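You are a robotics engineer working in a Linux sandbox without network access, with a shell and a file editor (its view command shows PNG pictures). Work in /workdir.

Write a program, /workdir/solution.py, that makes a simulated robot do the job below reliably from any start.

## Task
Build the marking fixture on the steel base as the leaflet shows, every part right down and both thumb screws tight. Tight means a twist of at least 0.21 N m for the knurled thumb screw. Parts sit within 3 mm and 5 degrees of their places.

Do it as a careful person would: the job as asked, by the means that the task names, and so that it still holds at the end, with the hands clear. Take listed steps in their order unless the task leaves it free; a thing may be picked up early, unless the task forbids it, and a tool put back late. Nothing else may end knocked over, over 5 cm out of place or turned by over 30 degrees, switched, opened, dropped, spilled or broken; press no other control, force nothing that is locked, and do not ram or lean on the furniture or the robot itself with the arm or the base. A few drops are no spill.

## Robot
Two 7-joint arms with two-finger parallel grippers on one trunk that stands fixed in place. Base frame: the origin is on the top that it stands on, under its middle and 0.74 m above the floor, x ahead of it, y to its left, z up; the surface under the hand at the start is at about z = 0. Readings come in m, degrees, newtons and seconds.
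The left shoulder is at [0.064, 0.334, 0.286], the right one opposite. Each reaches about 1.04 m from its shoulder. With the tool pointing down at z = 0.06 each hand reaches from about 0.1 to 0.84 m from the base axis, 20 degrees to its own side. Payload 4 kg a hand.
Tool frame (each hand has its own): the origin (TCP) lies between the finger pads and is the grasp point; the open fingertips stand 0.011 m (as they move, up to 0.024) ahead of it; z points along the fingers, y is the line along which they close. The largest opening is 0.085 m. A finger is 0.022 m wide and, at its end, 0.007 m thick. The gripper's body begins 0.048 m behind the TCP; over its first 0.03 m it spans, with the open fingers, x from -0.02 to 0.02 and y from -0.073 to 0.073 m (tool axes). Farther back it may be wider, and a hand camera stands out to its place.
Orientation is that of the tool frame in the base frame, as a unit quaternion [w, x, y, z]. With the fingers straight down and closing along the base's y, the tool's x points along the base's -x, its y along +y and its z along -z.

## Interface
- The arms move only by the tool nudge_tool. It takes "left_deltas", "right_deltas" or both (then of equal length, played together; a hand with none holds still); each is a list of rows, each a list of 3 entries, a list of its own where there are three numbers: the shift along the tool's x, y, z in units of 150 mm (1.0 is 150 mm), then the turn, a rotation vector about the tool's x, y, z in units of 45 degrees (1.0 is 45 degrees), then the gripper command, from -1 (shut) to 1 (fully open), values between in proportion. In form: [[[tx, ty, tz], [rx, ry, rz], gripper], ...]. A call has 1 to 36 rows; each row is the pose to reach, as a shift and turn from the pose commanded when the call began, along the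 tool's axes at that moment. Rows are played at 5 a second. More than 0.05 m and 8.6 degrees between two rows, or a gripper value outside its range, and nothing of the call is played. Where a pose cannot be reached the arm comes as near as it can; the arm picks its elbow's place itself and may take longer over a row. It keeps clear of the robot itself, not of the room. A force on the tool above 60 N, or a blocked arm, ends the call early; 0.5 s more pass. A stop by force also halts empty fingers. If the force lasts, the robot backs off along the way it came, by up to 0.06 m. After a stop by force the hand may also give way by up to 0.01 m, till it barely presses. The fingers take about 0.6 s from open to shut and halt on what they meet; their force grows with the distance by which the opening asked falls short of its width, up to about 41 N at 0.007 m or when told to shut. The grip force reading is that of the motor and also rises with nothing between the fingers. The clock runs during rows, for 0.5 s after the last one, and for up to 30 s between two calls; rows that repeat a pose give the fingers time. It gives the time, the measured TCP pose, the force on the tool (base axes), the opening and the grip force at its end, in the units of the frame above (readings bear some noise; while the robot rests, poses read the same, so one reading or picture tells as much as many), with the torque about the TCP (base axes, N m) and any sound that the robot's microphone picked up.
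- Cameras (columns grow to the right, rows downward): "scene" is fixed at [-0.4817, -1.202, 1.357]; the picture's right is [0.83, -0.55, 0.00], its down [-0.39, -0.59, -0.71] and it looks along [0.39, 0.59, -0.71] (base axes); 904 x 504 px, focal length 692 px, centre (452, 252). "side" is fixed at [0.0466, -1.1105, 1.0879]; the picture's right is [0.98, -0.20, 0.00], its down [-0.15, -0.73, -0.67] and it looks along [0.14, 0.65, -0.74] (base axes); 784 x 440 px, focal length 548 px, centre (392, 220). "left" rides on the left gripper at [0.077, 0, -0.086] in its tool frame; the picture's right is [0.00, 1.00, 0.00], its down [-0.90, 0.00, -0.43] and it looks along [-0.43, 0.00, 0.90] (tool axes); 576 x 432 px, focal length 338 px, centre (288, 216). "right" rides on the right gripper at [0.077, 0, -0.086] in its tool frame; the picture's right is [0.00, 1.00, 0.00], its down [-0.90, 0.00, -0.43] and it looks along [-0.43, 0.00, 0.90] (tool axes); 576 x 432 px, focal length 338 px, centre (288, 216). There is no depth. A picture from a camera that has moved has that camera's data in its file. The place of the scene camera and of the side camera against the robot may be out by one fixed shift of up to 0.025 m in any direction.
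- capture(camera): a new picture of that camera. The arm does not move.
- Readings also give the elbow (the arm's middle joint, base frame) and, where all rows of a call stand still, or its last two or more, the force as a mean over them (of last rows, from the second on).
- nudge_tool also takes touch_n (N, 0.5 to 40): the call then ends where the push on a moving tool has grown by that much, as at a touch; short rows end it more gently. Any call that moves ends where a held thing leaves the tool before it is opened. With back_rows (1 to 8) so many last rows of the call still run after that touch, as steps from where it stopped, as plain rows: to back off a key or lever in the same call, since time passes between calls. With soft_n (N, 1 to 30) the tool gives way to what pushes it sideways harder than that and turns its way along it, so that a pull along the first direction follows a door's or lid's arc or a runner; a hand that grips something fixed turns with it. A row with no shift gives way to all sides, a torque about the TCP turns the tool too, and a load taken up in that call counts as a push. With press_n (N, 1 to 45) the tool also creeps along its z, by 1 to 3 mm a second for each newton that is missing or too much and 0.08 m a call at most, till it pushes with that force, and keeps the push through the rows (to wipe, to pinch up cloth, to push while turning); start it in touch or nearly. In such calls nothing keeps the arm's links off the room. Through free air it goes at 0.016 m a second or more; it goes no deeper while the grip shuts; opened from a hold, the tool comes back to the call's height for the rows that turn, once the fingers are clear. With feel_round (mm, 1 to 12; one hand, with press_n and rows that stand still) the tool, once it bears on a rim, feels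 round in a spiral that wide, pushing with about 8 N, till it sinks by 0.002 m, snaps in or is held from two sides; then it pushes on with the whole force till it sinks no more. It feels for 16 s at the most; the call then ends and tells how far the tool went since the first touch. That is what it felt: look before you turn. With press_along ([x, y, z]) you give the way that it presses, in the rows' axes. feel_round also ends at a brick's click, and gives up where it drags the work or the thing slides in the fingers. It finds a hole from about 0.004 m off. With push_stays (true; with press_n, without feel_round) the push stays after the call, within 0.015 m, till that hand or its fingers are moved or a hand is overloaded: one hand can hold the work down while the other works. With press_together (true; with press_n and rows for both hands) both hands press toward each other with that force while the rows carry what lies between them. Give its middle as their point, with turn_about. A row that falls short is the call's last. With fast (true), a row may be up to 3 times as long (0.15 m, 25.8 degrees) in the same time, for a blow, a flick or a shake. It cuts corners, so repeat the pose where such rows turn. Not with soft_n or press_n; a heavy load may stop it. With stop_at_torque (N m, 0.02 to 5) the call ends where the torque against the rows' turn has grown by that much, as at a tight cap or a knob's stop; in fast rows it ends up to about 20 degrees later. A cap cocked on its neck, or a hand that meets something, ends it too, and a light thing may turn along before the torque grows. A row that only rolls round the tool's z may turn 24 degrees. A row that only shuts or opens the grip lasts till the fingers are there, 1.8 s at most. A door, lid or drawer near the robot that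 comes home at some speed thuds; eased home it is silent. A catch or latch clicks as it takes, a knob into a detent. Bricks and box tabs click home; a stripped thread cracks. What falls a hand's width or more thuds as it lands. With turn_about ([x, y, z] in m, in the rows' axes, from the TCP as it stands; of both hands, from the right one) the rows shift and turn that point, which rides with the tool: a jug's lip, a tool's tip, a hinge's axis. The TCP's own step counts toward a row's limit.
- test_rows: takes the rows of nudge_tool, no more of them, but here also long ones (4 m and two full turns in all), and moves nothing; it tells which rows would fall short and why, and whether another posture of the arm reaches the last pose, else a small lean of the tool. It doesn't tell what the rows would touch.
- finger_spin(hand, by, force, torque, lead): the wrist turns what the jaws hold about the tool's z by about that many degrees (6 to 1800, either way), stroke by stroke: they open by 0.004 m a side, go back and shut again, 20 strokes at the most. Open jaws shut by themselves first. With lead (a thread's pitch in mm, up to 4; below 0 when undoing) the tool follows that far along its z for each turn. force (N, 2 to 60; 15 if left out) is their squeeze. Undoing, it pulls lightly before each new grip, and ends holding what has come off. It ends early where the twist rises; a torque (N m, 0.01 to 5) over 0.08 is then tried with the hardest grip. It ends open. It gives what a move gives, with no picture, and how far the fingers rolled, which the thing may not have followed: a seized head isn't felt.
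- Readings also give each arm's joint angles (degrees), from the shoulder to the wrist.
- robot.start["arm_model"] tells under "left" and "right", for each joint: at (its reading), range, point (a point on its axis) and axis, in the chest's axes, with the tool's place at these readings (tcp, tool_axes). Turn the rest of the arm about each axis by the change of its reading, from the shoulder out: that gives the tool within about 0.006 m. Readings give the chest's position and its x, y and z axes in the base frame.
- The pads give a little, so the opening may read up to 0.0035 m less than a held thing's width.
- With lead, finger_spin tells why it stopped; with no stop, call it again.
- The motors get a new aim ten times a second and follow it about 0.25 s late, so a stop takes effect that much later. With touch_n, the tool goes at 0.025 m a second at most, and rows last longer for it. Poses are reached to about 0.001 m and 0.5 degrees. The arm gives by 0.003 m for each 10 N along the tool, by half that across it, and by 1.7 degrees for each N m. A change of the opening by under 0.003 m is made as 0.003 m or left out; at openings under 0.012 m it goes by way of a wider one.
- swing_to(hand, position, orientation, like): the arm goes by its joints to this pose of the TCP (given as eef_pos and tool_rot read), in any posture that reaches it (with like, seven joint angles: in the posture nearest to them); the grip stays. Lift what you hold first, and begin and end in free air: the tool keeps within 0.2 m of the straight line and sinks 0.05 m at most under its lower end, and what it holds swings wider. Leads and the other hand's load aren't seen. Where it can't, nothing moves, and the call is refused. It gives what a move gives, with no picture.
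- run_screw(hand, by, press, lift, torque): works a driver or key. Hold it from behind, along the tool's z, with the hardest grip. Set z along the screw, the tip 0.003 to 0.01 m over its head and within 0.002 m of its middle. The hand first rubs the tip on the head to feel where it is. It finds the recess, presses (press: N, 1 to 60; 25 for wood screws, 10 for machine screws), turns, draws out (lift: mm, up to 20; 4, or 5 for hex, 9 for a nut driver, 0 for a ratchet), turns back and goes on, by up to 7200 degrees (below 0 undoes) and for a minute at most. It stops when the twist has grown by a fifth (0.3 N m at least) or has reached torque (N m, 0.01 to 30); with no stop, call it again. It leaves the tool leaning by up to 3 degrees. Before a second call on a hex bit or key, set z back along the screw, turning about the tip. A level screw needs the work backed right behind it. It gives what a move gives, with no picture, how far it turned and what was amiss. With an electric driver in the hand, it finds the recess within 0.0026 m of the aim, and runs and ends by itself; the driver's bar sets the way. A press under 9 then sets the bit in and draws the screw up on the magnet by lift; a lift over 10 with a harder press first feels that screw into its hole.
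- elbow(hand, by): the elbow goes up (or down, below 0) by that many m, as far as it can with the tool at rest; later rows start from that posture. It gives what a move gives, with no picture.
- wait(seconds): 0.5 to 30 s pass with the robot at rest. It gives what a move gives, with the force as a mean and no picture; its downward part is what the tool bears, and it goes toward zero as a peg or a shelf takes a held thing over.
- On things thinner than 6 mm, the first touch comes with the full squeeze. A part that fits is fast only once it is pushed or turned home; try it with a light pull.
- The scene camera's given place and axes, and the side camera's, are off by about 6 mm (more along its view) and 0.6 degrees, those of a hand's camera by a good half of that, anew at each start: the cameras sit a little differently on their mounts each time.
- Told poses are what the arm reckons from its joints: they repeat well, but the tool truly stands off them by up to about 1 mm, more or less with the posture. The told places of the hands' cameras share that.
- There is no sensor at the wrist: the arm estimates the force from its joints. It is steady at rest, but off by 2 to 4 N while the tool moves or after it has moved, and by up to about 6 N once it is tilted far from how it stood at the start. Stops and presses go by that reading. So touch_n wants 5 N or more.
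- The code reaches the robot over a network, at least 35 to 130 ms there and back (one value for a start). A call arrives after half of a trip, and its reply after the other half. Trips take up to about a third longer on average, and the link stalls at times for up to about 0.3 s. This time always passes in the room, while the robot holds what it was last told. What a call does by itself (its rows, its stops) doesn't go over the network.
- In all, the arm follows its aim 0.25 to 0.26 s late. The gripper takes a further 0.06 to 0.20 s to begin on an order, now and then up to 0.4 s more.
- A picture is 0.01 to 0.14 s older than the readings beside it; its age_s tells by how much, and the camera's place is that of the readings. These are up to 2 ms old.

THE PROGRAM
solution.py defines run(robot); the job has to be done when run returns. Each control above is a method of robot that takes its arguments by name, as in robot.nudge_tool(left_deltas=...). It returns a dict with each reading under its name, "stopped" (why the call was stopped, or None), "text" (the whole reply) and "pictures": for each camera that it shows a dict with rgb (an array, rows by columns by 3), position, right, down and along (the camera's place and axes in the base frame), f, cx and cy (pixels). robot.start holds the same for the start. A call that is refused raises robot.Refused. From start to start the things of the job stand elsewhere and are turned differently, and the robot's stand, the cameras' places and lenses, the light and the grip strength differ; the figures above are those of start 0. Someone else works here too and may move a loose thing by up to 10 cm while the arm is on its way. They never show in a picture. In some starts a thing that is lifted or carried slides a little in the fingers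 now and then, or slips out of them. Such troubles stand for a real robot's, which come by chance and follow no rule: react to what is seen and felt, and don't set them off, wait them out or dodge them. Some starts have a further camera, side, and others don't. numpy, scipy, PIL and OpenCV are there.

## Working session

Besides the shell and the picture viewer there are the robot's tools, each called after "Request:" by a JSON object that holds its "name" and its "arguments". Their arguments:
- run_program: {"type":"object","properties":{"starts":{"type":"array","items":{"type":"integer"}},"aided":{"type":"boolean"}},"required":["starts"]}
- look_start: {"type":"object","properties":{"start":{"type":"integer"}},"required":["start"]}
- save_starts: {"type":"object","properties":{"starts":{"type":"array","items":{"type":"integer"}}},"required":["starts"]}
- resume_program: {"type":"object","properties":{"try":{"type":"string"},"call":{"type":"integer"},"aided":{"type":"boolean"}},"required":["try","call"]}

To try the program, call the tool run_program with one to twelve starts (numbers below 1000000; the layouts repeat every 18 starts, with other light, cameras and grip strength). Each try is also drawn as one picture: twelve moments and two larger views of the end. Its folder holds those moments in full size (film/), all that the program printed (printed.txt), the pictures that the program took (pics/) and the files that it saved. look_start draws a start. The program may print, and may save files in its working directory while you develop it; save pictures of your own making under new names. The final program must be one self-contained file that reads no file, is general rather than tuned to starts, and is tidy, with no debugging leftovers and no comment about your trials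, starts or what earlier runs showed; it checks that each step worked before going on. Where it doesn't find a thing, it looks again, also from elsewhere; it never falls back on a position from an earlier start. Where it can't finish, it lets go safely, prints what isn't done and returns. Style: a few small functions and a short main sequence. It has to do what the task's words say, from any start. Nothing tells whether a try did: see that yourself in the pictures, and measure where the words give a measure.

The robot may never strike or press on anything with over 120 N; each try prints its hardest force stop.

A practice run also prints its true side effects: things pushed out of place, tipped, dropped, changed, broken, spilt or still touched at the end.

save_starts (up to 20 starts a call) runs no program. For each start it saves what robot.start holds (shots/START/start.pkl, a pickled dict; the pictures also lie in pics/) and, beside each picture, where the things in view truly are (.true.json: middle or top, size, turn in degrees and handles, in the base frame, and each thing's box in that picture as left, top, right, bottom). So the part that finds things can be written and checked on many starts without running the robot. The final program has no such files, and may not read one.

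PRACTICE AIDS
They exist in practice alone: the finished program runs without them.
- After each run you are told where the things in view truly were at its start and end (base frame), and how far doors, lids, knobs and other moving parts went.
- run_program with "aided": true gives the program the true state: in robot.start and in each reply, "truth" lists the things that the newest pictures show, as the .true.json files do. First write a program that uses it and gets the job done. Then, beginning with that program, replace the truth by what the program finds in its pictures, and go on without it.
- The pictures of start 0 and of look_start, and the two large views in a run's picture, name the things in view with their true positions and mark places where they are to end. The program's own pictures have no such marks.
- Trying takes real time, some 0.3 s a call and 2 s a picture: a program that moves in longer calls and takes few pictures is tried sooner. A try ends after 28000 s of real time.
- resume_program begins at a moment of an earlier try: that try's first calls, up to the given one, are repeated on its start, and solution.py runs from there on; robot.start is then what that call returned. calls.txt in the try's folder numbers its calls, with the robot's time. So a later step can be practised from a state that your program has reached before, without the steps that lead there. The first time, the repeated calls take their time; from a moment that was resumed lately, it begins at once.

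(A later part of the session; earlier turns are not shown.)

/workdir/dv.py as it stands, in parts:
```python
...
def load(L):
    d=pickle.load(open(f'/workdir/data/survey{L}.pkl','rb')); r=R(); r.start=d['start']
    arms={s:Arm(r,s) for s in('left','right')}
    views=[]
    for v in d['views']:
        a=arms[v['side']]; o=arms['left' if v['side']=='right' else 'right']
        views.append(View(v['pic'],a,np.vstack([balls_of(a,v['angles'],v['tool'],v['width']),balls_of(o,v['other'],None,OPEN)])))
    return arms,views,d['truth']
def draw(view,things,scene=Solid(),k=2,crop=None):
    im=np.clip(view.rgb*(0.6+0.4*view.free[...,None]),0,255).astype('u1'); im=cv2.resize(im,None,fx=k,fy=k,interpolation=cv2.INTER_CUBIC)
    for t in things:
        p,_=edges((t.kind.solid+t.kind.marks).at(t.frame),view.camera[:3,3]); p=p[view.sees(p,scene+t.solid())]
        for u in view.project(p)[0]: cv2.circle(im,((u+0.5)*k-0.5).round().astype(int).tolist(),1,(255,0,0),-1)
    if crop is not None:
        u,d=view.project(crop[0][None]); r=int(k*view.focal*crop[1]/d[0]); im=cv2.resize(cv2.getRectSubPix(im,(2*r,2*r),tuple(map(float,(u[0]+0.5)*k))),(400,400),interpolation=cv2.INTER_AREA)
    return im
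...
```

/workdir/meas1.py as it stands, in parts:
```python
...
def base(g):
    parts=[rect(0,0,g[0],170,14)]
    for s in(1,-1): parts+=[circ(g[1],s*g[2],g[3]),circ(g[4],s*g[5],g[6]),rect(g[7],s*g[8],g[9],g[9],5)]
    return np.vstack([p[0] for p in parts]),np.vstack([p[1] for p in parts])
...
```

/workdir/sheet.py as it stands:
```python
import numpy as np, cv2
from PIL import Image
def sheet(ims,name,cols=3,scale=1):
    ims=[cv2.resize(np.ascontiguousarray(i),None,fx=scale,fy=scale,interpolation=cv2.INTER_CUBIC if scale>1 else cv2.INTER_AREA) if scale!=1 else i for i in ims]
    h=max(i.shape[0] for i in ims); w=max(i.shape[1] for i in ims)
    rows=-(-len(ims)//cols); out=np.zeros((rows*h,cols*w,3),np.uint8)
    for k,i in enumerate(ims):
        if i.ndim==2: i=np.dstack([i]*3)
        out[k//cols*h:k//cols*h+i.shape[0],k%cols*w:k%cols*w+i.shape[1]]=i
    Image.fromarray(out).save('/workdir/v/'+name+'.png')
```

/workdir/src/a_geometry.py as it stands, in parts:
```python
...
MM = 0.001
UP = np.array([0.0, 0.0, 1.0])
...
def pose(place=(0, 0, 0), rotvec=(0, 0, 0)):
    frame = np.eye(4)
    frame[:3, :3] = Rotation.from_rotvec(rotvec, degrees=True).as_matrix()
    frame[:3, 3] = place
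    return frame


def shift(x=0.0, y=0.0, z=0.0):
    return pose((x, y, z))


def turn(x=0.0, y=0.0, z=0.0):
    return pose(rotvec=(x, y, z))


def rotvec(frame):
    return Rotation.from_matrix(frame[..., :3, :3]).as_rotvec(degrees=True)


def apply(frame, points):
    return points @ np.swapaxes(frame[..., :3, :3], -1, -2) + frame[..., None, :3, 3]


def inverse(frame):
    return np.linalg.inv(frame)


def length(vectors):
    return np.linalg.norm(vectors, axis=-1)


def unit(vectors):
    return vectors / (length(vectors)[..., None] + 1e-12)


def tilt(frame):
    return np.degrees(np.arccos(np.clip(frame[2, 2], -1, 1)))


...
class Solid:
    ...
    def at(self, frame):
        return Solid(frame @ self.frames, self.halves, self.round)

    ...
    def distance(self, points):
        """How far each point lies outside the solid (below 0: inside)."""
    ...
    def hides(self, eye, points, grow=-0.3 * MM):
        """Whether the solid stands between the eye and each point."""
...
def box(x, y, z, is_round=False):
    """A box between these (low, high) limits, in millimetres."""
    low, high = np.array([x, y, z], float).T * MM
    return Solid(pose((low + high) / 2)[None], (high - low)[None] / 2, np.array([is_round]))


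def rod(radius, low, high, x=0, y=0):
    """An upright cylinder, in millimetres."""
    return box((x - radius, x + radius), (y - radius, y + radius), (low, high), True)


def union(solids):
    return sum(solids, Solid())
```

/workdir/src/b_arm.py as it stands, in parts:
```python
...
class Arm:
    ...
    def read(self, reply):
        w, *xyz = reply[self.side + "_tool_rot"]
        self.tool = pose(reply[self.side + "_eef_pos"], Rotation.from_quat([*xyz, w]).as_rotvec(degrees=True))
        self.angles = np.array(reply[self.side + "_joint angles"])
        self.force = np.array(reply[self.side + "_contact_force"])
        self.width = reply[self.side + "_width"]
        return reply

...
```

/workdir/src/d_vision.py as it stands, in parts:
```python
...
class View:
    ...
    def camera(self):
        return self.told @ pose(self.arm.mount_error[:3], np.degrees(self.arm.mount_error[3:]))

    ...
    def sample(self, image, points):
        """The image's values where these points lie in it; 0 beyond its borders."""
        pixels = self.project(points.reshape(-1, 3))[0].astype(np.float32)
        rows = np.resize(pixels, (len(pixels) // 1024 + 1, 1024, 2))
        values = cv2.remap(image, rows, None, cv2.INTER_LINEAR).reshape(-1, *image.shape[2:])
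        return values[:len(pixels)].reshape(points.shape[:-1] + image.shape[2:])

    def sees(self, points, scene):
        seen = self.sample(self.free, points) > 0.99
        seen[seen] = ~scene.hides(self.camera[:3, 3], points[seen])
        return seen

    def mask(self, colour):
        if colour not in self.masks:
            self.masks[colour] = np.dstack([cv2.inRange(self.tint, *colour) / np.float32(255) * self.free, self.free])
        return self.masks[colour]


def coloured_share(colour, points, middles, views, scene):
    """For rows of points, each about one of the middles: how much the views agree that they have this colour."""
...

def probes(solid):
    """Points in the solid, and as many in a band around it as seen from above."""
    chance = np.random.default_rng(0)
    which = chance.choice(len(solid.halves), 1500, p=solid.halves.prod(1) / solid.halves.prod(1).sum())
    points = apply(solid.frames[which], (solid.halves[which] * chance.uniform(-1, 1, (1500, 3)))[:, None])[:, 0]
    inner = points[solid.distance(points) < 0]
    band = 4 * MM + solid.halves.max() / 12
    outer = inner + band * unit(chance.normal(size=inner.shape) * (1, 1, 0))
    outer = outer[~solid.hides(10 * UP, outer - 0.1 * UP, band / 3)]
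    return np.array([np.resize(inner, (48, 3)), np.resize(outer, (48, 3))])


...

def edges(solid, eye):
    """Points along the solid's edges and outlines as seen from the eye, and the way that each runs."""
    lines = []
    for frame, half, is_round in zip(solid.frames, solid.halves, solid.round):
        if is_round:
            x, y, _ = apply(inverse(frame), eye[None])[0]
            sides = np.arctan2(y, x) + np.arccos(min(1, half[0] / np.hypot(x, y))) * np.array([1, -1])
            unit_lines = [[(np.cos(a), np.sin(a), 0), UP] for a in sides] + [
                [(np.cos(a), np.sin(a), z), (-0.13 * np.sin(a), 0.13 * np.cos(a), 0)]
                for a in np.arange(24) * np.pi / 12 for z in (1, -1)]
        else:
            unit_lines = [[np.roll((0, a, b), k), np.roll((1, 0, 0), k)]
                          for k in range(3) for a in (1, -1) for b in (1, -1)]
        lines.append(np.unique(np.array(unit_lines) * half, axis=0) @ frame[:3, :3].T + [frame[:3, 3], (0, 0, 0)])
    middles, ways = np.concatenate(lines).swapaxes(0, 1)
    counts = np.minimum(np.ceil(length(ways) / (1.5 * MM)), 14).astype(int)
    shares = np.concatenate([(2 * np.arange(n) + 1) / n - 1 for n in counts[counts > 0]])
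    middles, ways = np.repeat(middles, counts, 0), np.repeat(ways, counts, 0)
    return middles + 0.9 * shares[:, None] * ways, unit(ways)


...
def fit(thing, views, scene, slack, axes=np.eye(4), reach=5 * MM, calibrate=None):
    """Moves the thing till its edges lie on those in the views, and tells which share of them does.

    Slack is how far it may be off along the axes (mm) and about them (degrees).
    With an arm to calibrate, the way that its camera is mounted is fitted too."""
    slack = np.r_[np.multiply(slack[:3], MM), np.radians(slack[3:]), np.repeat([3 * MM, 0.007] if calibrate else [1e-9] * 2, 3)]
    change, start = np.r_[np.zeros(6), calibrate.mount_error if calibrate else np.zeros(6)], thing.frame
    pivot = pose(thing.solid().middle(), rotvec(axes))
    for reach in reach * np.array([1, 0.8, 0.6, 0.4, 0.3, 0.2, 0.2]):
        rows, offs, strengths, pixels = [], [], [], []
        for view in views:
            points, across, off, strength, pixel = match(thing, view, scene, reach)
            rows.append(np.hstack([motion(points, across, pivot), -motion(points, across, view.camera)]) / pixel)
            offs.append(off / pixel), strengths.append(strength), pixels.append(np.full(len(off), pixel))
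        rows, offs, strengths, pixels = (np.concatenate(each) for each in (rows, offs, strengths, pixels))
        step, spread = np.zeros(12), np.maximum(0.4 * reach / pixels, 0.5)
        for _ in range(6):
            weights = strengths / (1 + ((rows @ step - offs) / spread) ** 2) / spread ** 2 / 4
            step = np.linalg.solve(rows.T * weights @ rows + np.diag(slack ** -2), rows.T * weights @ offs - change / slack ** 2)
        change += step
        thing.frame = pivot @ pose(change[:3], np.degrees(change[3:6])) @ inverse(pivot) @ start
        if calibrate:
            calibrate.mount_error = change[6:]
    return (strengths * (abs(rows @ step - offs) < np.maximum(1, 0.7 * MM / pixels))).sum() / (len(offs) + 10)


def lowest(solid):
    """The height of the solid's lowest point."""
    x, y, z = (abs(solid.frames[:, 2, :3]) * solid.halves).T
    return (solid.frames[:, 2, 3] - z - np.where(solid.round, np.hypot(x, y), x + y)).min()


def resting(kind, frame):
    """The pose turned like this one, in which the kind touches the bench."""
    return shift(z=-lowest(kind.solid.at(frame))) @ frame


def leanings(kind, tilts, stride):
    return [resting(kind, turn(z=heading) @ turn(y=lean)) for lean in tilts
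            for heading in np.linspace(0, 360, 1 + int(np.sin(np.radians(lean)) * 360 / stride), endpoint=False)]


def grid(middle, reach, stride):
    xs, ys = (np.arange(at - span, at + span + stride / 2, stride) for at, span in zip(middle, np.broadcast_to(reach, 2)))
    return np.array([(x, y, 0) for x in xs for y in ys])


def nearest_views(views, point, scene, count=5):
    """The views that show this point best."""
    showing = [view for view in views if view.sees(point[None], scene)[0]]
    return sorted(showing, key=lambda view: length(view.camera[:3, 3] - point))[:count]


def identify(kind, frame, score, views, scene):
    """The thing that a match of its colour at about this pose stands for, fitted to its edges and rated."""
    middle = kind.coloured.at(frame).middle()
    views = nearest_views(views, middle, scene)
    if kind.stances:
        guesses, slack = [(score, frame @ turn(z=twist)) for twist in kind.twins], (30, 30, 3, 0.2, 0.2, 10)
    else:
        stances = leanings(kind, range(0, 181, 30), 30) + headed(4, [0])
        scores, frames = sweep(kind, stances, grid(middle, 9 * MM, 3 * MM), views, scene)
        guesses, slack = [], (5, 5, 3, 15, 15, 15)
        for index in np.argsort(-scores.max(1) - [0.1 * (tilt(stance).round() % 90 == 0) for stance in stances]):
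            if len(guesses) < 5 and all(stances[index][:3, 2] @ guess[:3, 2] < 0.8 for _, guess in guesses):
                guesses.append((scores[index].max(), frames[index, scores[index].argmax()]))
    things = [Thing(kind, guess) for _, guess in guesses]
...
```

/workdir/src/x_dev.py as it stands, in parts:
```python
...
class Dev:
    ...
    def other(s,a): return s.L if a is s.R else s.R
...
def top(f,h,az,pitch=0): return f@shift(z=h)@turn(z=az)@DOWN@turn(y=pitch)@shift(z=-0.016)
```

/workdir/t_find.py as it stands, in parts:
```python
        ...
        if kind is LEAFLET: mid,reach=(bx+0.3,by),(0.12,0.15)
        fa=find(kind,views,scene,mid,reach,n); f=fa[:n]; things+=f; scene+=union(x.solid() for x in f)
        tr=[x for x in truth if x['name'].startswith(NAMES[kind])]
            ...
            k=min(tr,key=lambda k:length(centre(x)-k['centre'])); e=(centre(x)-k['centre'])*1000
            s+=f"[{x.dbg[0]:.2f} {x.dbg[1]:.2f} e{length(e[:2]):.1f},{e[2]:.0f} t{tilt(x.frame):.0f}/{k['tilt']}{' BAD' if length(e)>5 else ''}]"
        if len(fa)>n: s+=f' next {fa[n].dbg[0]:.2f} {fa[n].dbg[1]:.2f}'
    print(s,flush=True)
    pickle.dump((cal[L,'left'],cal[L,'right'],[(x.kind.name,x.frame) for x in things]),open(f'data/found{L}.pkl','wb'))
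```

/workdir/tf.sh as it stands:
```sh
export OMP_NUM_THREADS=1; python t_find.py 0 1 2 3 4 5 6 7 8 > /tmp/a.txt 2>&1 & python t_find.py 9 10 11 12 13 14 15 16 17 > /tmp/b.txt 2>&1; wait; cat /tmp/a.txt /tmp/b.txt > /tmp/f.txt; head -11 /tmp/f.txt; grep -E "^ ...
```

```bash
cd /workdir
cat > src/c_things.py <<'EOF'
# ---------------------------------------------------------------- the things

# Colours as limits of log red/green, log blue/green and log brightness, each against the bench top.
STEEL = ((0.12, 0.02, -0.45), (0.36, 0.3, 3))
BLACK = ((0.05, -0.3, -5), (0.7, 0.4, -0.45))
BRASS = ((0.0, -3, -1.5), (0.6, -0.36, 3))
WOOD = ((0.38, -0.35, -0.8), (0.62, -0.05, 1))
ORANGE = ((0.62, -3, -2), (3, -0.4, 2))
BLUE = ((-3, 0.3, -2), (-0.2, 3, 2))


@dataclass(eq=False)
class Kind:
    """A kind of thing. Its shape has its foot at the origin and z up, as it sits in the fixture."""
    name: str
    count: int
    colour: tuple
    solid: Solid
    coloured: Solid = None                            # the piece of it that has the colour
    mirrors: bool = False                             # only its upper side shows the colour
    marks: Solid = field(default_factory=Solid)       # holes and other lines on its faces
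    level: float = None                               # the height of its foot (mm), if it is not round
    twins: tuple = (0,)                               # turns that only its marks tell apart
    turns: tuple = tuple(range(0, 360, 15))           # turns that make no difference
    hold: tuple = None                                # width, lower and upper end (mm), and heading of the faces to grip
    rest: Solid = field(default_factory=Solid)        # what it stands on at first

    def __post_init__(self):
        self.coloured = self.coloured or self.solid


@dataclass(eq=False)
class Thing:
    kind: Kind
    frame: np.ndarray
    rating: float = 1.0
    mounted: bool = False

    def solid(self):
        return self.kind.solid.at(self.frame)

    def middle(self):
        return self.solid().middle()


def rims(radius, height, places):
    return union(rod(radius, height, height, x, y) for x, y in places)


def slab(width, length_, low, high, x=0, y=0):
    return box((x - width / 2, x + width / 2), (y - length_ / 2, y + length_ / 2), (low, high))


SCREW_HOLES, DOWEL_HOLES, POST_HOLES = ([(x, y), (x, -y)] for x, y in ((-28, 135), (-42, 108), (45, 120)))
SPIGOT_HOLES, PIN_HOLES = [(-28, y) for y in (70, 0, -70)], [(-8, y) for y in (41, -29, -99)]
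BASE_MARKS = rims(4.1, 18, SCREW_HOLES) + rims(6.2, 18, DOWEL_HOLES) + union(slab(14.4, 14.4, 18, 18, *at) for at in POST_HOLES)
PLATE_MARKS = rims(4.2, 10, SCREW_HOLES) + rims(6.2, 10, DOWEL_HOLES) + rims(8, 10, SPIGOT_HOLES) + rims(5, 10, PIN_HOLES)
KNOB = rod(7.5, 16, 28.5) + rod(14, 28.5, 40.5)
CARD = slab(2, 420, 0, 297).at(pose((-0.096, 0, 0.002), (0, 27, 0)))

BASE = Kind("steel base", 1, STEEL, slab(140, 340, 0, 18), marks=BASE_MARKS, level=0)
LEAFLET = Kind("leaflet", 1, STEEL, CARD + slab(193, 420, 0, 2), slab(16, 420, 0, 15, x=-88), level=0, twins=(0, 180))
SCREW_BLOCK = Kind("screw block", 1, WOOD, slab(110, 210, 0, 16), level=0)
SPIGOT_BLOCK = Kind("spigot block", 1, WOOD, slab(115, 230, 0, 16), level=0)
PLATE = Kind("nest plate", 1, BLUE, slab(58, 300, 0, 10), marks=PLATE_MARKS.at(shift(x=28 * MM)), level=12,
             twins=(0, 180), turns=(0,), hold=(58, 0, 10, 90), rest=slab(66, 212, -12, 0))
SHIELD = Kind("beam shield", 1, ORANGE, slab(4, 232, 0, 85), level=6, turns=(0, 180), hold=(4, 45, 85, 90),
              rest=slab(56, 170, -6, 13))
POST = Kind("grooved post", 2, BLACK, slab(14, 14, 0, 15) + slab(24, 20, 15, 85), mirrors=True,
            marks=slab(8.8, 10.8, 85, 85, x=7.6) + slab(0, 4.6, 27, 78, x=12), level=4, twins=(0, 90, 180, 270),
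            turns=(0,), hold=(20, 45, 85, 0))
SPIGOT = Kind("spigot", 3, STEEL, rod(7.8, 0, 10) + rod(24, 10, 20.5) + rod(22.5, 20.5, 22), mirrors=True,
              marks=rims(4, 22, [(0, 0)]), hold=(48, 10, 21, 0))
SCREW = Kind("thumb screw", 2, BLACK, rod(3, 0, 16) + KNOB, KNOB, hold=(28, 29, 40, 0))
PIN = Kind("brass pin", 3, BRASS, rod(4.8, 0, 10) + rod(6.5, 10, 37) + rod(5.5, 37, 38), hold=(13, 10, 37, 0))
DOWEL = Kind("dowel", 2, STEEL, rod(4.5, 0, 30) + rod(6, 1.5, 28.5), mirrors=True, hold=(12, 2, 28.5, 0))
LARGE, SMALL = (LEAFLET, SHIELD, PLATE, SPIGOT_BLOCK, SCREW_BLOCK), (POST, SPIGOT, SCREW, PIN, DOWEL)


@dataclass
class Step:
    """A part's place on the base: where (mm), its foot's height there, how deep it goes in, and its heading."""
    kind: Kind
    place: tuple
    foot: float
    depth: float
    heading: float = 0

    def seat(self, base):
        return base.frame @ pose(np.array([*self.place, self.foot]) * MM, (0, 0, self.heading))


STEPS = ([Step(DOWEL, at, 3, 15) for at in DOWEL_HOLES] + [Step(PLATE, (-28, 0), 18, 15)]
         + [Step(SCREW, at, 18, 10) for at in SCREW_HOLES] + [Step(SPIGOT, at, 18, 10) for at in SPIGOT_HOLES]
         + [Step(PIN, at, 18, 10) for at in PIN_HOLES]
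         + [Step(POST, POST_HOLES[0], 3, 15, -90), Step(POST, POST_HOLES[1], 3, 15, 90), Step(SHIELD, (45, 0), 30, 58)])


EOF
python - <<'EOF'
s=open('/workdir/src/d_vision.py').read()
i=s.index('def probes('); j=s.index('def edges(')
s=s[:i]+'''def probes(kind, frame):
    """Points where the kind shows its colour in this pose, and as many in a band around them."""
    solid, chance = kind.coloured.at(frame), np.random.default_rng(0)
    which = chance.choice(len(solid.halves), 3000, p=solid.halves.prod(1) / solid.halves.prod(1).sum())
    inner = apply(solid.frames[which], (solid.halves[which] * chance.uniform(-1, 1, (3000, 3)))[:, None])[:, 0]
    inner = inner[solid.distance(inner) < 0]
    if kind.mirrors:
        inner = inner[~solid.hides(10 * UP, inner + 3 * MM * UP, 0)]
    band = 4 * MM + solid.halves.max() / 12
    outer = inner + band * unit(chance.normal(size=inner.shape) * (1, 1, 0))
    outer = outer[~solid.hides(10 * UP, outer - 0.1 * UP, band / 3)]
    return np.array([np.resize(inner, (48, 3)), np.resize(outer, (48, 3))])


def sweep(kind, stances, places, views, scene):
    """For each stance at each place: how well the kind's colour fills its shape and ends there, and that pose."""
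    scores, frames = [], []
    for stance in stances:
        points = probes(kind, stance)
        middle = points[0].mean(0)
        offsets = places - kind.coloured.at(stance).middle() * (1, 1, 0)
        shares = coloured_share(kind.colour, points + offsets[:, None, None], middle + offsets, views, scene).mean(-1)
        scores.append(shares[:, 0] - shares[:, 1])
        frames.append(stance + np.pad(offsets[..., None], ((0, 0), (0, 1), (3, 0))))
    return np.array(scores), np.array(frames)


'''+s[j:]
s=s.replace("pose(thing.solid().middle(), rotvec(axes))","pose(thing.middle(), rotvec(axes))")
i=s.index('def lowest(')
s=s[:i]+'''def lowest(solid):
    """The height of the solid's lowest point."""
    x, y, z = (abs(solid.frames[:, 2, :3]) * solid.halves).T
    return (solid.frames[:, 2, 3] - z - np.where(solid.round, np.hypot(x, y), x + y)).min()


def leanings(kind, tilts, stride):
    """Poses in which a round part touches the bench, leaning by these angles to all sides."""
    frames = [turn(z=heading) @ turn(y=lean) for lean in tilts
              for heading in np.linspace(0, 360, 1 + int(np.sin(np.radians(lean)) * 359 / stride), endpoint=False)]
    return [shift(z=-lowest(kind.solid.at(frame))) @ frame for frame in frames]


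def grid(middle, reach, stride):
    xs, ys = (np.arange(at - span, at + span + stride / 2, stride) for at, span in zip(middle, np.broadcast_to(reach, 2)))
    return np.array([(x, y, 0) for x in xs for y in ys])


def rate(thing, views, scene):
    """Fits the thing, taking it to stand or lie straight if it nearly does, and rates it by edges and colour."""
    kind = thing.kind
    if kind.level is None:
        support = fit(thing, views, scene, (5, 5, 3, 10, 10, 10))
    lean = (tilt(thing.frame) + 45) % 90 - 45
    if abs(lean) < 7:
        about = pose(thing.middle())
        thing.frame = about @ pose(rotvec=-lean * unit(np.cross(UP, thing.frame[:3, 2]))) @ inverse(about) @ thing.frame
        support = fit(thing, views, scene, (30, 30, 3, 0.1, 0.1, 10), reach=3 * MM + kind.solid.halves.max() / 12)
    points = probes(kind, thing.frame)
    shares = coloured_share(kind.colour, points[None], points[:1].mean(1), views, scene)[0].mean(1)
    buried = (scene.distance(points[0][points[0, :, 2] > np.median(points[0, :, 2])]) < -MM).mean()
    sunk = max(0, -lowest(thing.solid()) / MM - 2) / 20
    thing.dbg = (round(float(support), 2), round(float(shares[0] - shares[1]), 2), round(float(buried + sunk), 2))
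    thing.rating = support + (shares[0] - shares[1]) / 2 - buried - sunk - 0.05 * (abs(lean) >= 7)
    return thing.rating


def identify(kind, frame, views, scene):
    """The thing that a match of its colour at about this pose most likely stands for."""
    middle = kind.coloured.at(frame).middle()
    views = [view for view in views if view.sees(probes(kind, frame)[0], scene).mean() > 0.3]
    views = sorted(views, key=lambda view: length(view.camera[:3, 3] - middle))[:5]
    if kind.level is None:
        stances = leanings(kind, range(0, 181, 30), 30) + [shift(z=4 * MM)]
        scores, frames = sweep(kind, stances, grid(middle, 9 * MM, 3 * MM), views, scene)
        guesses = []
        for index in np.argsort(-scores.max(1) - [0.15 * (tilt(stance).round() % 90 == 0) for stance in stances]):
            if len(guesses) < 5 and all(stances[index][:3, 2] @ guess[:3, 2] < 0.8 for guess in guesses):
                guesses.append(frames[index, scores[index].argmax()])
    else:
        slides = kind.solid.halves.max() * np.array([0, 0.2, -0.2] if kind.count == 1 else [0])
        about = pose(kind.coloured.middle() * (1, 1, 0))
        guesses = [frame @ about @ pose((0, slide, 0), (0, 0, twist)) @ inverse(about) for twist in kind.twins for slide in slides]
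    return max((Thing(kind, guess) for guess in guesses), key=lambda thing: rate(thing, views, scene) if views else 0)


def find(kind, views, scene, middle, reach):
    """The things of this kind that the views seem to show within reach of the middle, the surest first."""
    stride = 3 * MM + kind.coloured.halves.max() / 30
    stances = leanings(kind, (0, 90), 45) if kind.level is None else [
        pose((0, 0, kind.level * MM), (0, 0, heading)) for heading in range(0, 180, 4 if kind.count == 1 else 20)]
    places = grid(middle, reach, stride)
    points = places[:, None] + [probes(kind, stance)[0].mean(0) * UP for stance in (stances[0], stances[-1])]
    places = places[coloured_share(kind.colour, points, points[:, 0], views, scene).max(1) > 0.3]
    scores, frames = sweep(kind, stances, places, views, scene)
    found = []
    while len(found) < kind.count + 2 and (scores > 0.2).any():
        best = np.unravel_index(scores.argmax(), scores.shape)
        found.append(identify(kind, frames[best], views, scene))
        scores[:, length(places - places[best[1]]) < 5 * stride] = 0
    found.sort(key=lambda thing: -thing.rating)
    return [thing for index, thing in enumerate(found)
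            if all(other.solid().distance(thing.middle()) > 5 * MM for other in found[:index])]


'''
open('/workdir/src/d_vision.py','w').write(s)
s=open('/workdir/t_find.py').read()
s=s.replace("fa=find(kind,views,scene,mid,reach,n)","fa=find(kind,views,scene,mid,reach)").replace("[{x.dbg[0]:.2f} {x.dbg[1]:.2f} e","[{x.rating:.2f} {x.dbg} e").replace("{fa[n].dbg[0]:.2f} {fa[n].dbg[1]:.2f}","{fa[n].rating:.2f} {fa[n].dbg}")
s=s.replace("scene+=union(x.solid() for x in f)","scene+=union(x.solid()+kind.rest.at(x.frame) for x in f)")
s=s.replace("length(e)>5","length(e)>6").replace("data/found{L}","data/foundb{L}")
open('/workdir/t_find.py','w').write(s)
EOF
sh tf.sh
```

```text
L0 base [ 0.1919 -0.1556] 0.94
  leaflet   1.0s [1.21 (0.84, 0.74, 0.0) e0.8,1 t0/0] next 1.21 (0.84, 0.74, 0.0)
  beam shie 0.9s [1.06 (0.89, 0.33, 0.0) e0.5,0 t0/0]
  nest plat 4.1s [1.38 (0.95, 0.87, 0.0) e1.7,1 t0/0]
  screw blo 1.4s [1.31 (0.93, 0.76, 0.0) e0.5,1 t0/0]
  spigot bl 1.6s [1.27 (0.83, 0.87, 0.0) e2.1,1 t0/0]
  grooved p 1.4s [1.16 (0.84, 0.64, 0.0) e0.7,0 t0/0][1.11 (0.84, 0.53, 0.0) e0.9,1 t0/0] next 0.77 (0.53, 0.48, 0.0)
  spigot    6.2s [1.28 (0.84, 0.86, 0.0) e1.8,0 t0/0][1.14 (0.78, 0.73, 0.0) e2.4,-1 t0/0][1.01 (0.75, 0.51, 0.0) e2.4,0 t0/0] next 0.90 (0.76, 0.38, 0.0)
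  thumb scr 4.4s [0.89 (0.66, 0.46, 0.0) e0.2,1 t90/90][0.88 (0.75, 0.25, 0.0) e0.2,2 t90/90] next 0.70 (0.62, 0.31, 0.03)
  brass pin 4.7s [1.15 (0.83, 0.64, 0.0) e1.6,1 t0/0][1.02 (0.88, 0.28, 0.0) e1.2,0 t0/0][0.68 (0.52, 0.31, 0.0) e9.0,3 t0/47 BAD]
  dowel     7.1s [1.13 (0.82, 0.62, 0.0) e0.9,1 t0/0][1.09 (0.79, 0.62, 0.0) e0.8,1 t0/0] next 0.56 (0.49, 0.14, 0.0)
L0
  brass pin 4.7s [1.15 (0.83, 0.64, 0.0) e1.6,1 t0/0][1.02 (0.88, 0.28, 0.0) e1.2,0 t0/0][0.68 (0.52, 0.31, 0.0) e9.0,3 t0/47 BAD]
L1
L2
L3
  spigot    6.5s [1.02 (0.7, 0.64, 0.0) e1.0,2 t0/0][0.95 (0.67, 0.55, 0.0) e1.4,1 t0/0][0.87 (0.74, 0.45, 0.05) e525.8,10 t80/0 BAD] next 0.85 (0.79, 0.33, 0.05)
  brass pin 5.2s [1.20 (0.89, 0.64, 0.0) e0.6,1 t0/0][1.08 (0.82, 0.52, 0.0) e0.8,0 t0/0][1.06 (0.82, 0.48, 0.0) e2.0,7 t0/0 BAD] next 0.50 (0.36, 0.37, 0.0)
L4
  spigot    6.8s [1.02 (0.75, 0.55, 0.0) e0.8,0 t0/0][0.88 (0.75, 0.37, 0.0) e124.1,15 t71/0 BAD][0.79 (0.81, 0.4, 0.17) e4.9,-4 t18/0 BAD] next 0.69 (0.51, 0.36, 0.0)
  thumb scr 4.0s [0.98 (0.81, 0.35, 0.0) e0.6,2 t90/90][0.88 (0.77, 0.35, 0.01) e228.9,3 t109/90 BAD] next 0.69 (0.66, 0.17, 0.0)
L5
  spigot    6.1s [1.25 (0.83, 0.84, 0.0) e1.6,-2 t0/0][1.17 (0.8, 0.74, 0.0) e1.4,-2 t0/0][1.01 (0.88, 0.36, 0.0) e394.3,16 t105/0 BAD] next 0.95 (0.8, 0.4, 0.0)
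L6
  thumb scr 3.2s [0.85 (0.73, 0.24, 0.0) e0.6,-0 t90/90][0.79 (0.7, 0.28, 0.0) e177.9,2 t100/90 BAD] next 0.79 (0.55, 0.57, 0.0)
L7
L8
L9
  thumb scr 3.5s [0.89 (0.71, 0.36, 0.0) e0.4,-2 t90/102][0.71 (0.6, 0.32, 0.0) e844.2,-8 t100/0 BAD] next 0.55 (0.34, 0.41, 0.0)
L10
  spigot    6.7s [1.26 (0.83, 0.85, 0.0) e1.4,0 t0/0][1.07 (0.82, 0.5, 0.0) e0.7,-0 t0/0][0.49 (0.34, 0.41, 0.0) e202.1,14 t98/0 BAD] next 0.33 (0.3, 0.05, 0.0)
L11
L12
L13
  thumb scr 4.6s [1.06 (0.81, 0.49, 0.0) e0.4,1 t90/90][0.79 (0.52, 0.65, 0.0) e19.0,-2 t58/90 BAD] next 0.49 (0.33, 0.33, 0.0)
L14
L15
L16
L17
  thumb scr 4.1s [0.72 (0.59, 0.24, 0.0) e17.7,-4 t90/99 BAD][0.42 (0.26, 0.32, 0.0) e523.1,-6 t0/0 BAD] next 0.36 (0.22, 0.27, 0.0)
```

```bash
cd /workdir && python - <<'EOF'
s=open('/workdir/src/d_vision.py').read()
s=s.replace('''def rate(thing, views, scene):''','''def colour_match(thing, views, scene):
    """The share of the thing's outline that has its colour in the views, less that share just beside it."""
    (inner, outer), sums = probes(thing.kind, thing.frame), np.zeros((2, 2))
    for view in views:
        eye = view.camera[:3, 3]
        for total, points in zip(sums, (inner, outer[~thing.solid().hides(eye, 2 * outer - eye, MM)])):
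            total += view.sample(view.mask(thing.kind.colour), points[view.sees(points, scene)]).sum(0)
    return sums[0, 0] / (sums[0, 1] + 10) - sums[1, 0] / (sums[1, 1] + 5)


def rate(thing, views, scene):''')
i=s.index("    points = probes(kind, thing.frame)\n    shares"); j=s.index("def identify")
s=s[:i]+'''    points = probes(kind, thing.frame)[0]
    buried = (scene.distance(points[points[:, 2] > np.median(points[:, 2])]) < -MM).mean()
    sunk = max(0, -lowest(thing.solid()) / MM - 2) / 20
    odd = 0.05 * (abs(lean) >= 7) + 0.1 * (kind.mirrors and tilt(thing.frame) > 45)
    colour = colour_match(thing, views, scene)
    thing.dbg = (round(float(support), 2), round(float(colour), 2), round(float(buried + sunk), 2))
    thing.rating = (support + colour) / 2 - buried - sunk - odd
    return thing.rating


'''+s[j:]
s=s.replace('''if views else 0)''','''if views else 0)''').replace("Thing(kind, guess) for","Thing(kind, guess, 0) for")
s=s.replace('''            if all(other.solid().distance(thing.middle()) > 5 * MM for other in found[:index])]''','''            if thing.rating > 0.3 and all(other.solid().distance(thing.middle()) > 5 * MM for other in found[:index])]''')
open('/workdir/src/d_vision.py','w').write(s)
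EOF
sh tf.sh | cut -c1-190
```

```text
L0 base [ 0.1919 -0.1556] 0.94
  leaflet   1.0s [0.84 (0.84, 0.84, 0.0) e0.8,1 t0/0] next 0.84 (0.84, 0.85, 0.0)
  beam shie 0.8s [0.83 (0.89, 0.77, 0.0) e0.5,0 t0/0]
  nest plat 3.9s [0.93 (0.95, 0.92, 0.0) e1.7,1 t0/0]
  screw blo 1.3s [0.90 (0.93, 0.88, 0.0) e0.6,1 t0/0]
  spigot bl 1.4s [0.87 (0.83, 0.91, 0.0) e2.1,1 t0/0]
  grooved p 1.4s [0.82 (0.84, 0.79, 0.0) e0.7,0 t0/0][0.79 (0.84, 0.73, 0.0) e0.9,1 t0/0] next 0.54 (0.53, 0.54, 0.0)
  spigot    6.1s [0.88 (0.84, 0.91, 0.0) e1.8,0 t0/0][0.83 (0.78, 0.89, 0.0) e2.4,-1 t0/0][0.83 (0.75, 0.9, 0.0) e2.4,0 t0/0] next 0.59 (0.76, 0.72, 0.0)
  thumb scr 4.2s [0.77 (0.75, 0.79, 0.0) e0.2,2 t90/90][0.76 (0.66, 0.85, 0.0) e0.2,1 t90/90] next 0.55 (0.62, 0.64, 0.03)
  brass pin 4.8s [0.85 (0.83, 0.86, 0.0) e1.6,1 t0/0][0.72 (0.88, 0.55, 0.0) e1.2,0 t0/0][0.49 (0.52, 0.47, 0.0) e9.0,3 t0/47 BAD]
  dowel     6.8s [0.84 (0.82, 0.85, 0.0) e0.9,1 t0/0][0.82 (0.79, 0.86, 0.0) e0.8,1 t0/0] next 0.51 (0.48, 0.64, 0.0)
L0
  brass pin 4.8s [0.85 (0.83, 0.86, 0.0) e1.6,1 t0/0][0.72 (0.88, 0.55, 0.0) e1.2,0 t0/0][0.49 (0.52, 0.47, 0.0) e9.0,3 t0/47 BAD]
L1
L2
L3
  brass pin 4.9s [0.86 (0.89, 0.84, 0.0) e0.6,1 t0/0][0.82 (0.82, 0.82, 0.0) e2.0,7 t0/0 BAD][0.80 (0.82, 0.79, 0.0) e0.8,0 t0/0] next 0.42 (0.38, 0.47, 0.0)
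L4
  spigot    6.3s [0.83 (0.75, 0.9, 0.0) e0.8,0 t0/0][0.55 (0.81, 0.74, 0.17) e4.9,-4 t18/0 BAD][0.48 (0.75, 0.52, 0.0) e124.1,15 t71/0 BAD] next 0.42 (0.51, 0.52, 0.0)
  thumb scr 3.7s [0.74 (0.81, 0.68, 0.0) e0.6,2 t90/90][0.68 (0.77, 0.71, 0.01) e228.9,3 t109/90 BAD] next 0.60 (0.43, 0.76, 0.0)
L5
L6
  thumb scr 3.5s [0.72 (0.73, 0.7, 0.0) e0.6,-0 t90/90][0.65 (0.66, 0.74, 0.0) e482.2,-2 t100/104 BAD] next 0.63 (0.7, 0.66, 0.0)
L7
L8
L9
  thumb scr 3.4s [0.61 (0.6, 0.73, 0.0) e844.0,-8 t100/0 BAD][0.60 (0.71, 0.5, 0.0) e0.4,-2 t90/102] next 0.44 (0.32, 0.56, 0.0)
L10
  spigot    7.0s [0.88 (0.82, 0.93, 0.0) e0.7,-0 t0/0][0.87 (0.83, 0.91, 0.0) e1.4,0 t0/0][0.31 (0.34, 0.58, 0.0) e202.1,14 t98/0 BAD]
L11
L12
L13
L14
L15
L16
L17
  thumb scr 4.1s [0.59 (0.46, 0.82, 0.0) e20.8,-4 t64/99 BAD][0.37 (0.25, 0.49, 0.0) e745.1,-4 t0/0 BAD] next 0.35 (0.3, 0.52, 0.06)
```

```bash
cd /workdir && cat > t_case.py <<'EOF'
from dv import *
K={k.name:k for k in (BASE,PLATE,SHIELD,DOWEL,SCREW,SPIGOT,PIN,POST,SCREW_BLOCK,SPIGOT_BLOCK,LEAFLET)}
ims=[]
for L,name,kind in ((4,'round sp',SPIGOT),(4,'knurled',SCREW),(6,'knurled',SCREW),(9,'knurled',SCREW),(10,'round sp',SPIGOT),(17,'knurled',SCREW)):
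    arms,views,truth=load(L); cl,cr,th=pickle.load(open(f'data/foundb{L}.pkl','rb')); arms['left'].mount_error=cl[1]; arms['right'].mount_error=cr[1]
    th=[Thing(K[n],f) for n,f in th]
    for t in truth:
        if t['name'].startswith(name) and min(length(x.middle()-t['centre']) for x in th if x.kind is kind)>0.011:
            c=np.array(t['centre']); vs=[v for v in views if v.sample(np.ones_like(v.free),c[None])[0]>0.9]
            print(L,t['name'],c,t['tilt'],len(vs))
            row=[cv2.resize(draw(v,[x for x in th if x.kind is kind],k=3,crop=(c,0.06)),(260,260)) for v in vs[:6]]
            ims+=row+[np.zeros((260,260,3),'u1')]*(6-len(row))
sheet(ims,'case',cols=6)
EOF
python t_case.py
```

```text
4 round spigot [0.617 0.236 0.011] 0 2
4 knurled thumb screw [ 0.382 -0.368  0.024] 0 6
6 knurled thumb screw [ 0.401 -0.349  0.018] 104 5
9 knurled thumb screw [ 0.356 -0.403  0.024] 0 5
10 round spigot [0.366 0.399 0.013] 29 4
17 knurled thumb screw [ 0.346 -0.325  0.024] 0 5
17 knurled thumb screw [ 0.373 -0.421  0.017] 99 4
```

View /workdir/v/case.png

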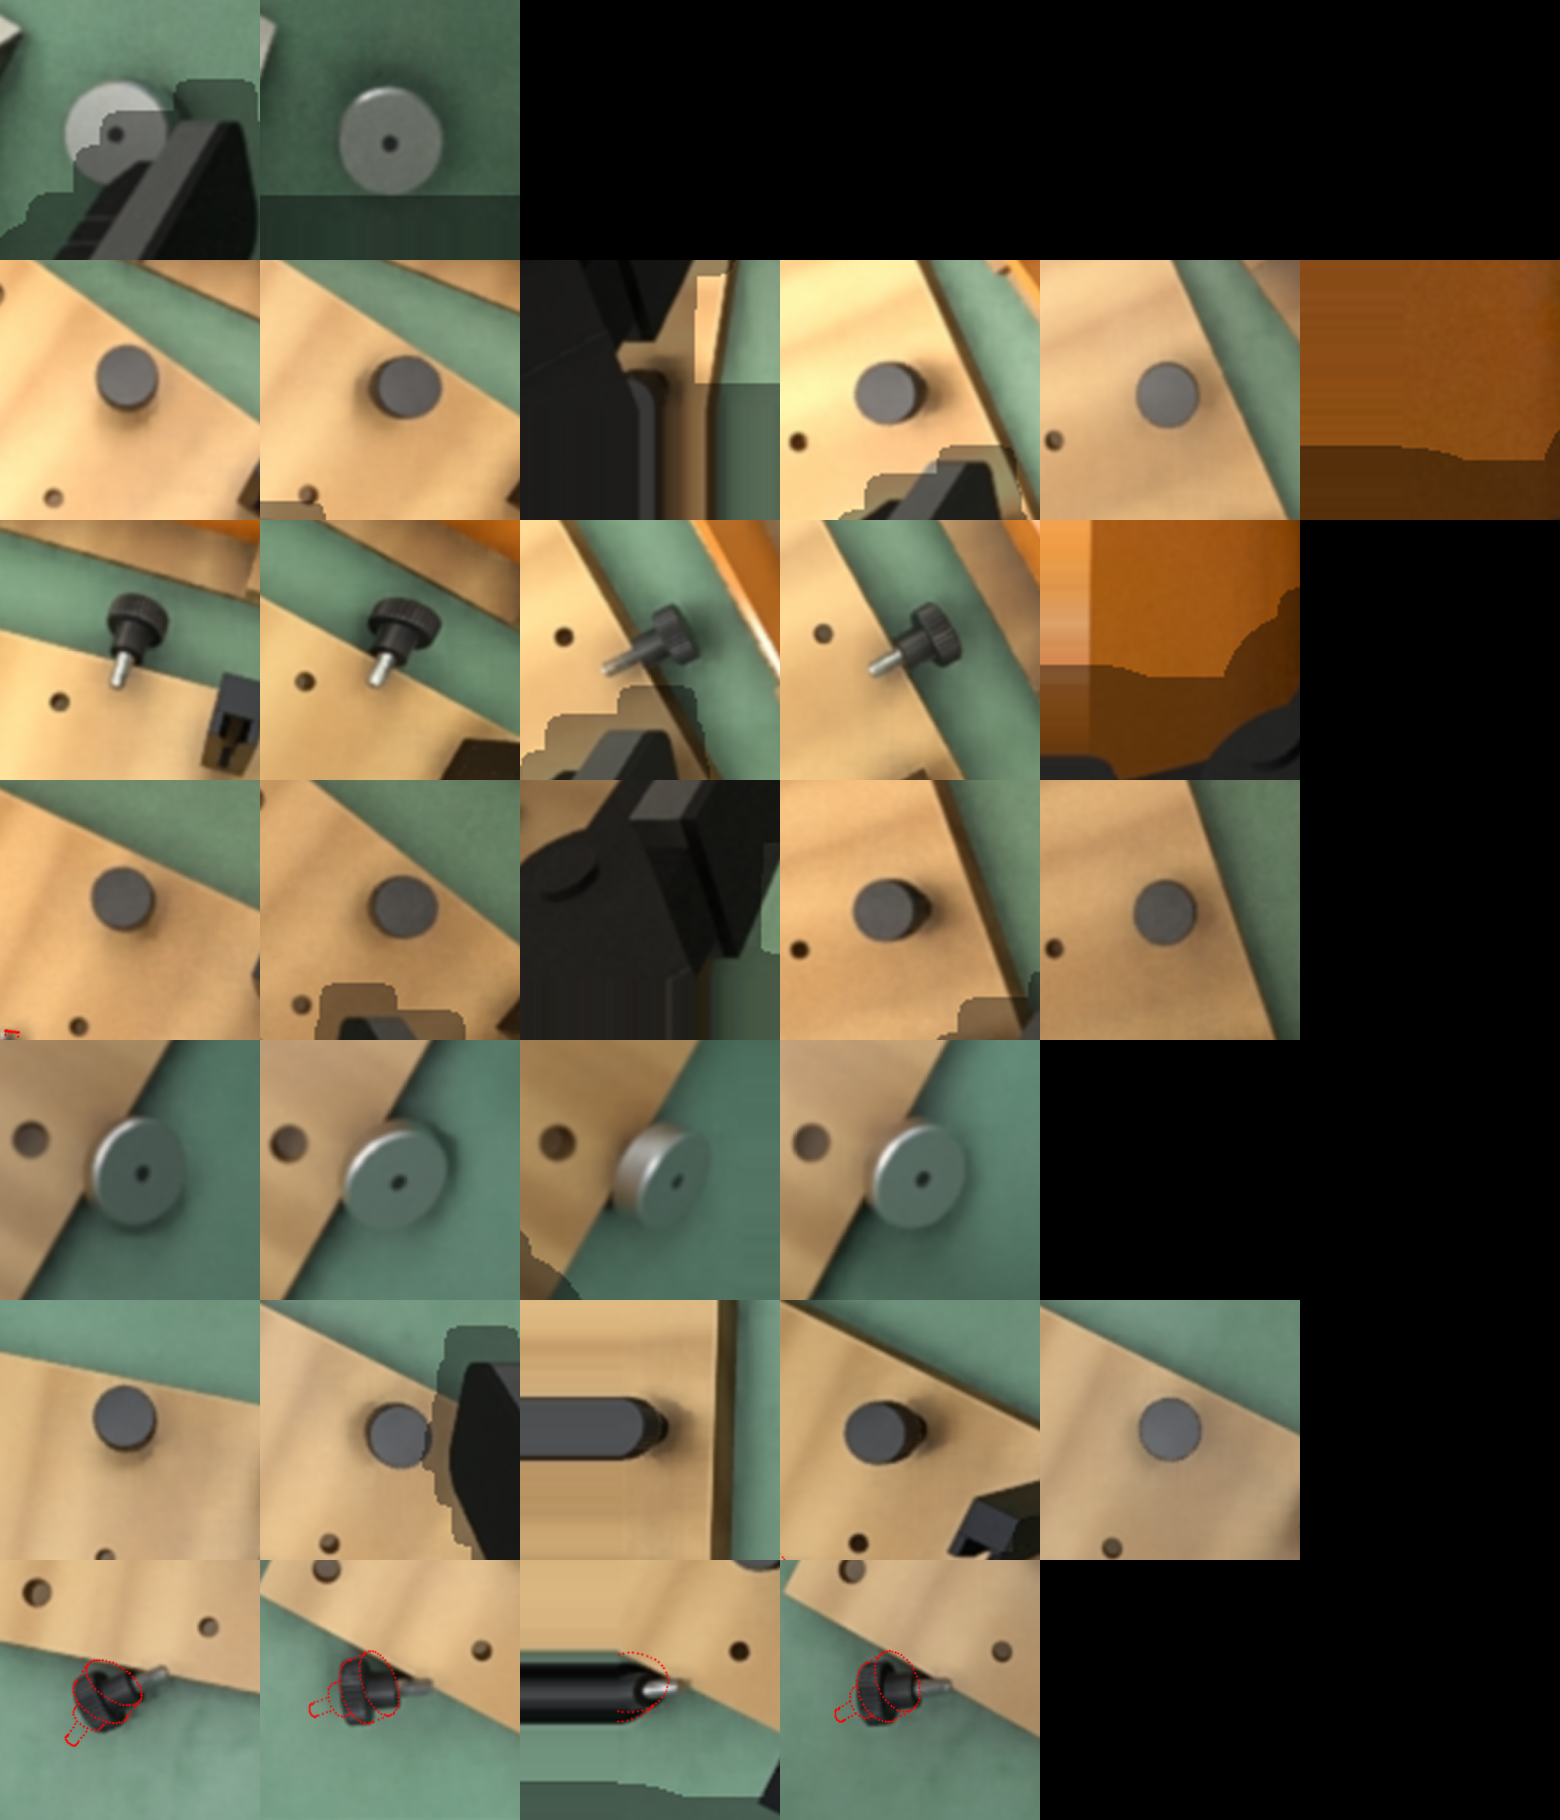

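```bash
cd /workdir && cat > t_tint.py <<'EOF'
from dv import *
ims=[]
for L,c in ((10,(0.366,0.399,0.02)),(12,None),(5,(0.151,-0.286,0.02))):
    arms,views,truth=load(L)
    if c is None: c=[t['centre'] for t in truth if t['name'].startswith('round') and t['tilt']>5][0]
    c=np.array(c); vs=[v for v in views if v.sample(v.free,c[None])[0]>0.9][:2]
    for v in vs:
        t=v.tint; near=((abs(t[...,0])<0.07)&(abs(t[...,1])<0.07)).astype('f4')*v.free
        bg=cv2.blur(t*near[...,None],(81,81))/(cv2.blur(near,(81,81))[...,None]+0.02)
        d=t-bg
        ims+=[v.rgb.astype('u1'),(np.dstack([t[...,0]]*3)*800+60).clip(0,255).astype('u1'),(np.dstack([d[...,0]]*3)*800+60).clip(0,255).astype('u1'),((d[...,0]>0.04)*255).astype('u1')]
        print(L,v.sample(t,c[None]+[0.01,0,0]),v.sample(d.astype('f4'),c[None]+[0.01,0,0]))
sheet(ims,'tint',cols=4,scale=0.7)
EOF
python t_tint.py
```

```text
10 [[ 0.1005  0.044  -0.2219]] [[ 0.0984  0.0452 -0.1393]]
10 [[ 0.0743  0.033  -0.1501]] [[ 0.0968  0.0494 -0.0382]]
12 [[0.1601 0.0953 0.0627]] [[0.163  0.0942 0.2059]]
12 [[0.1582 0.1038 0.0142]] [[0.1709 0.1067 0.1875]]
5 [[-0.0412 -0.0143 -0.6075]] [[-0.0337 -0.0093 -0.4734]]
5 [[ 0.0033  0.0012 -0.0817]] [[-0.0015  0.0035 -0.0463]]
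```

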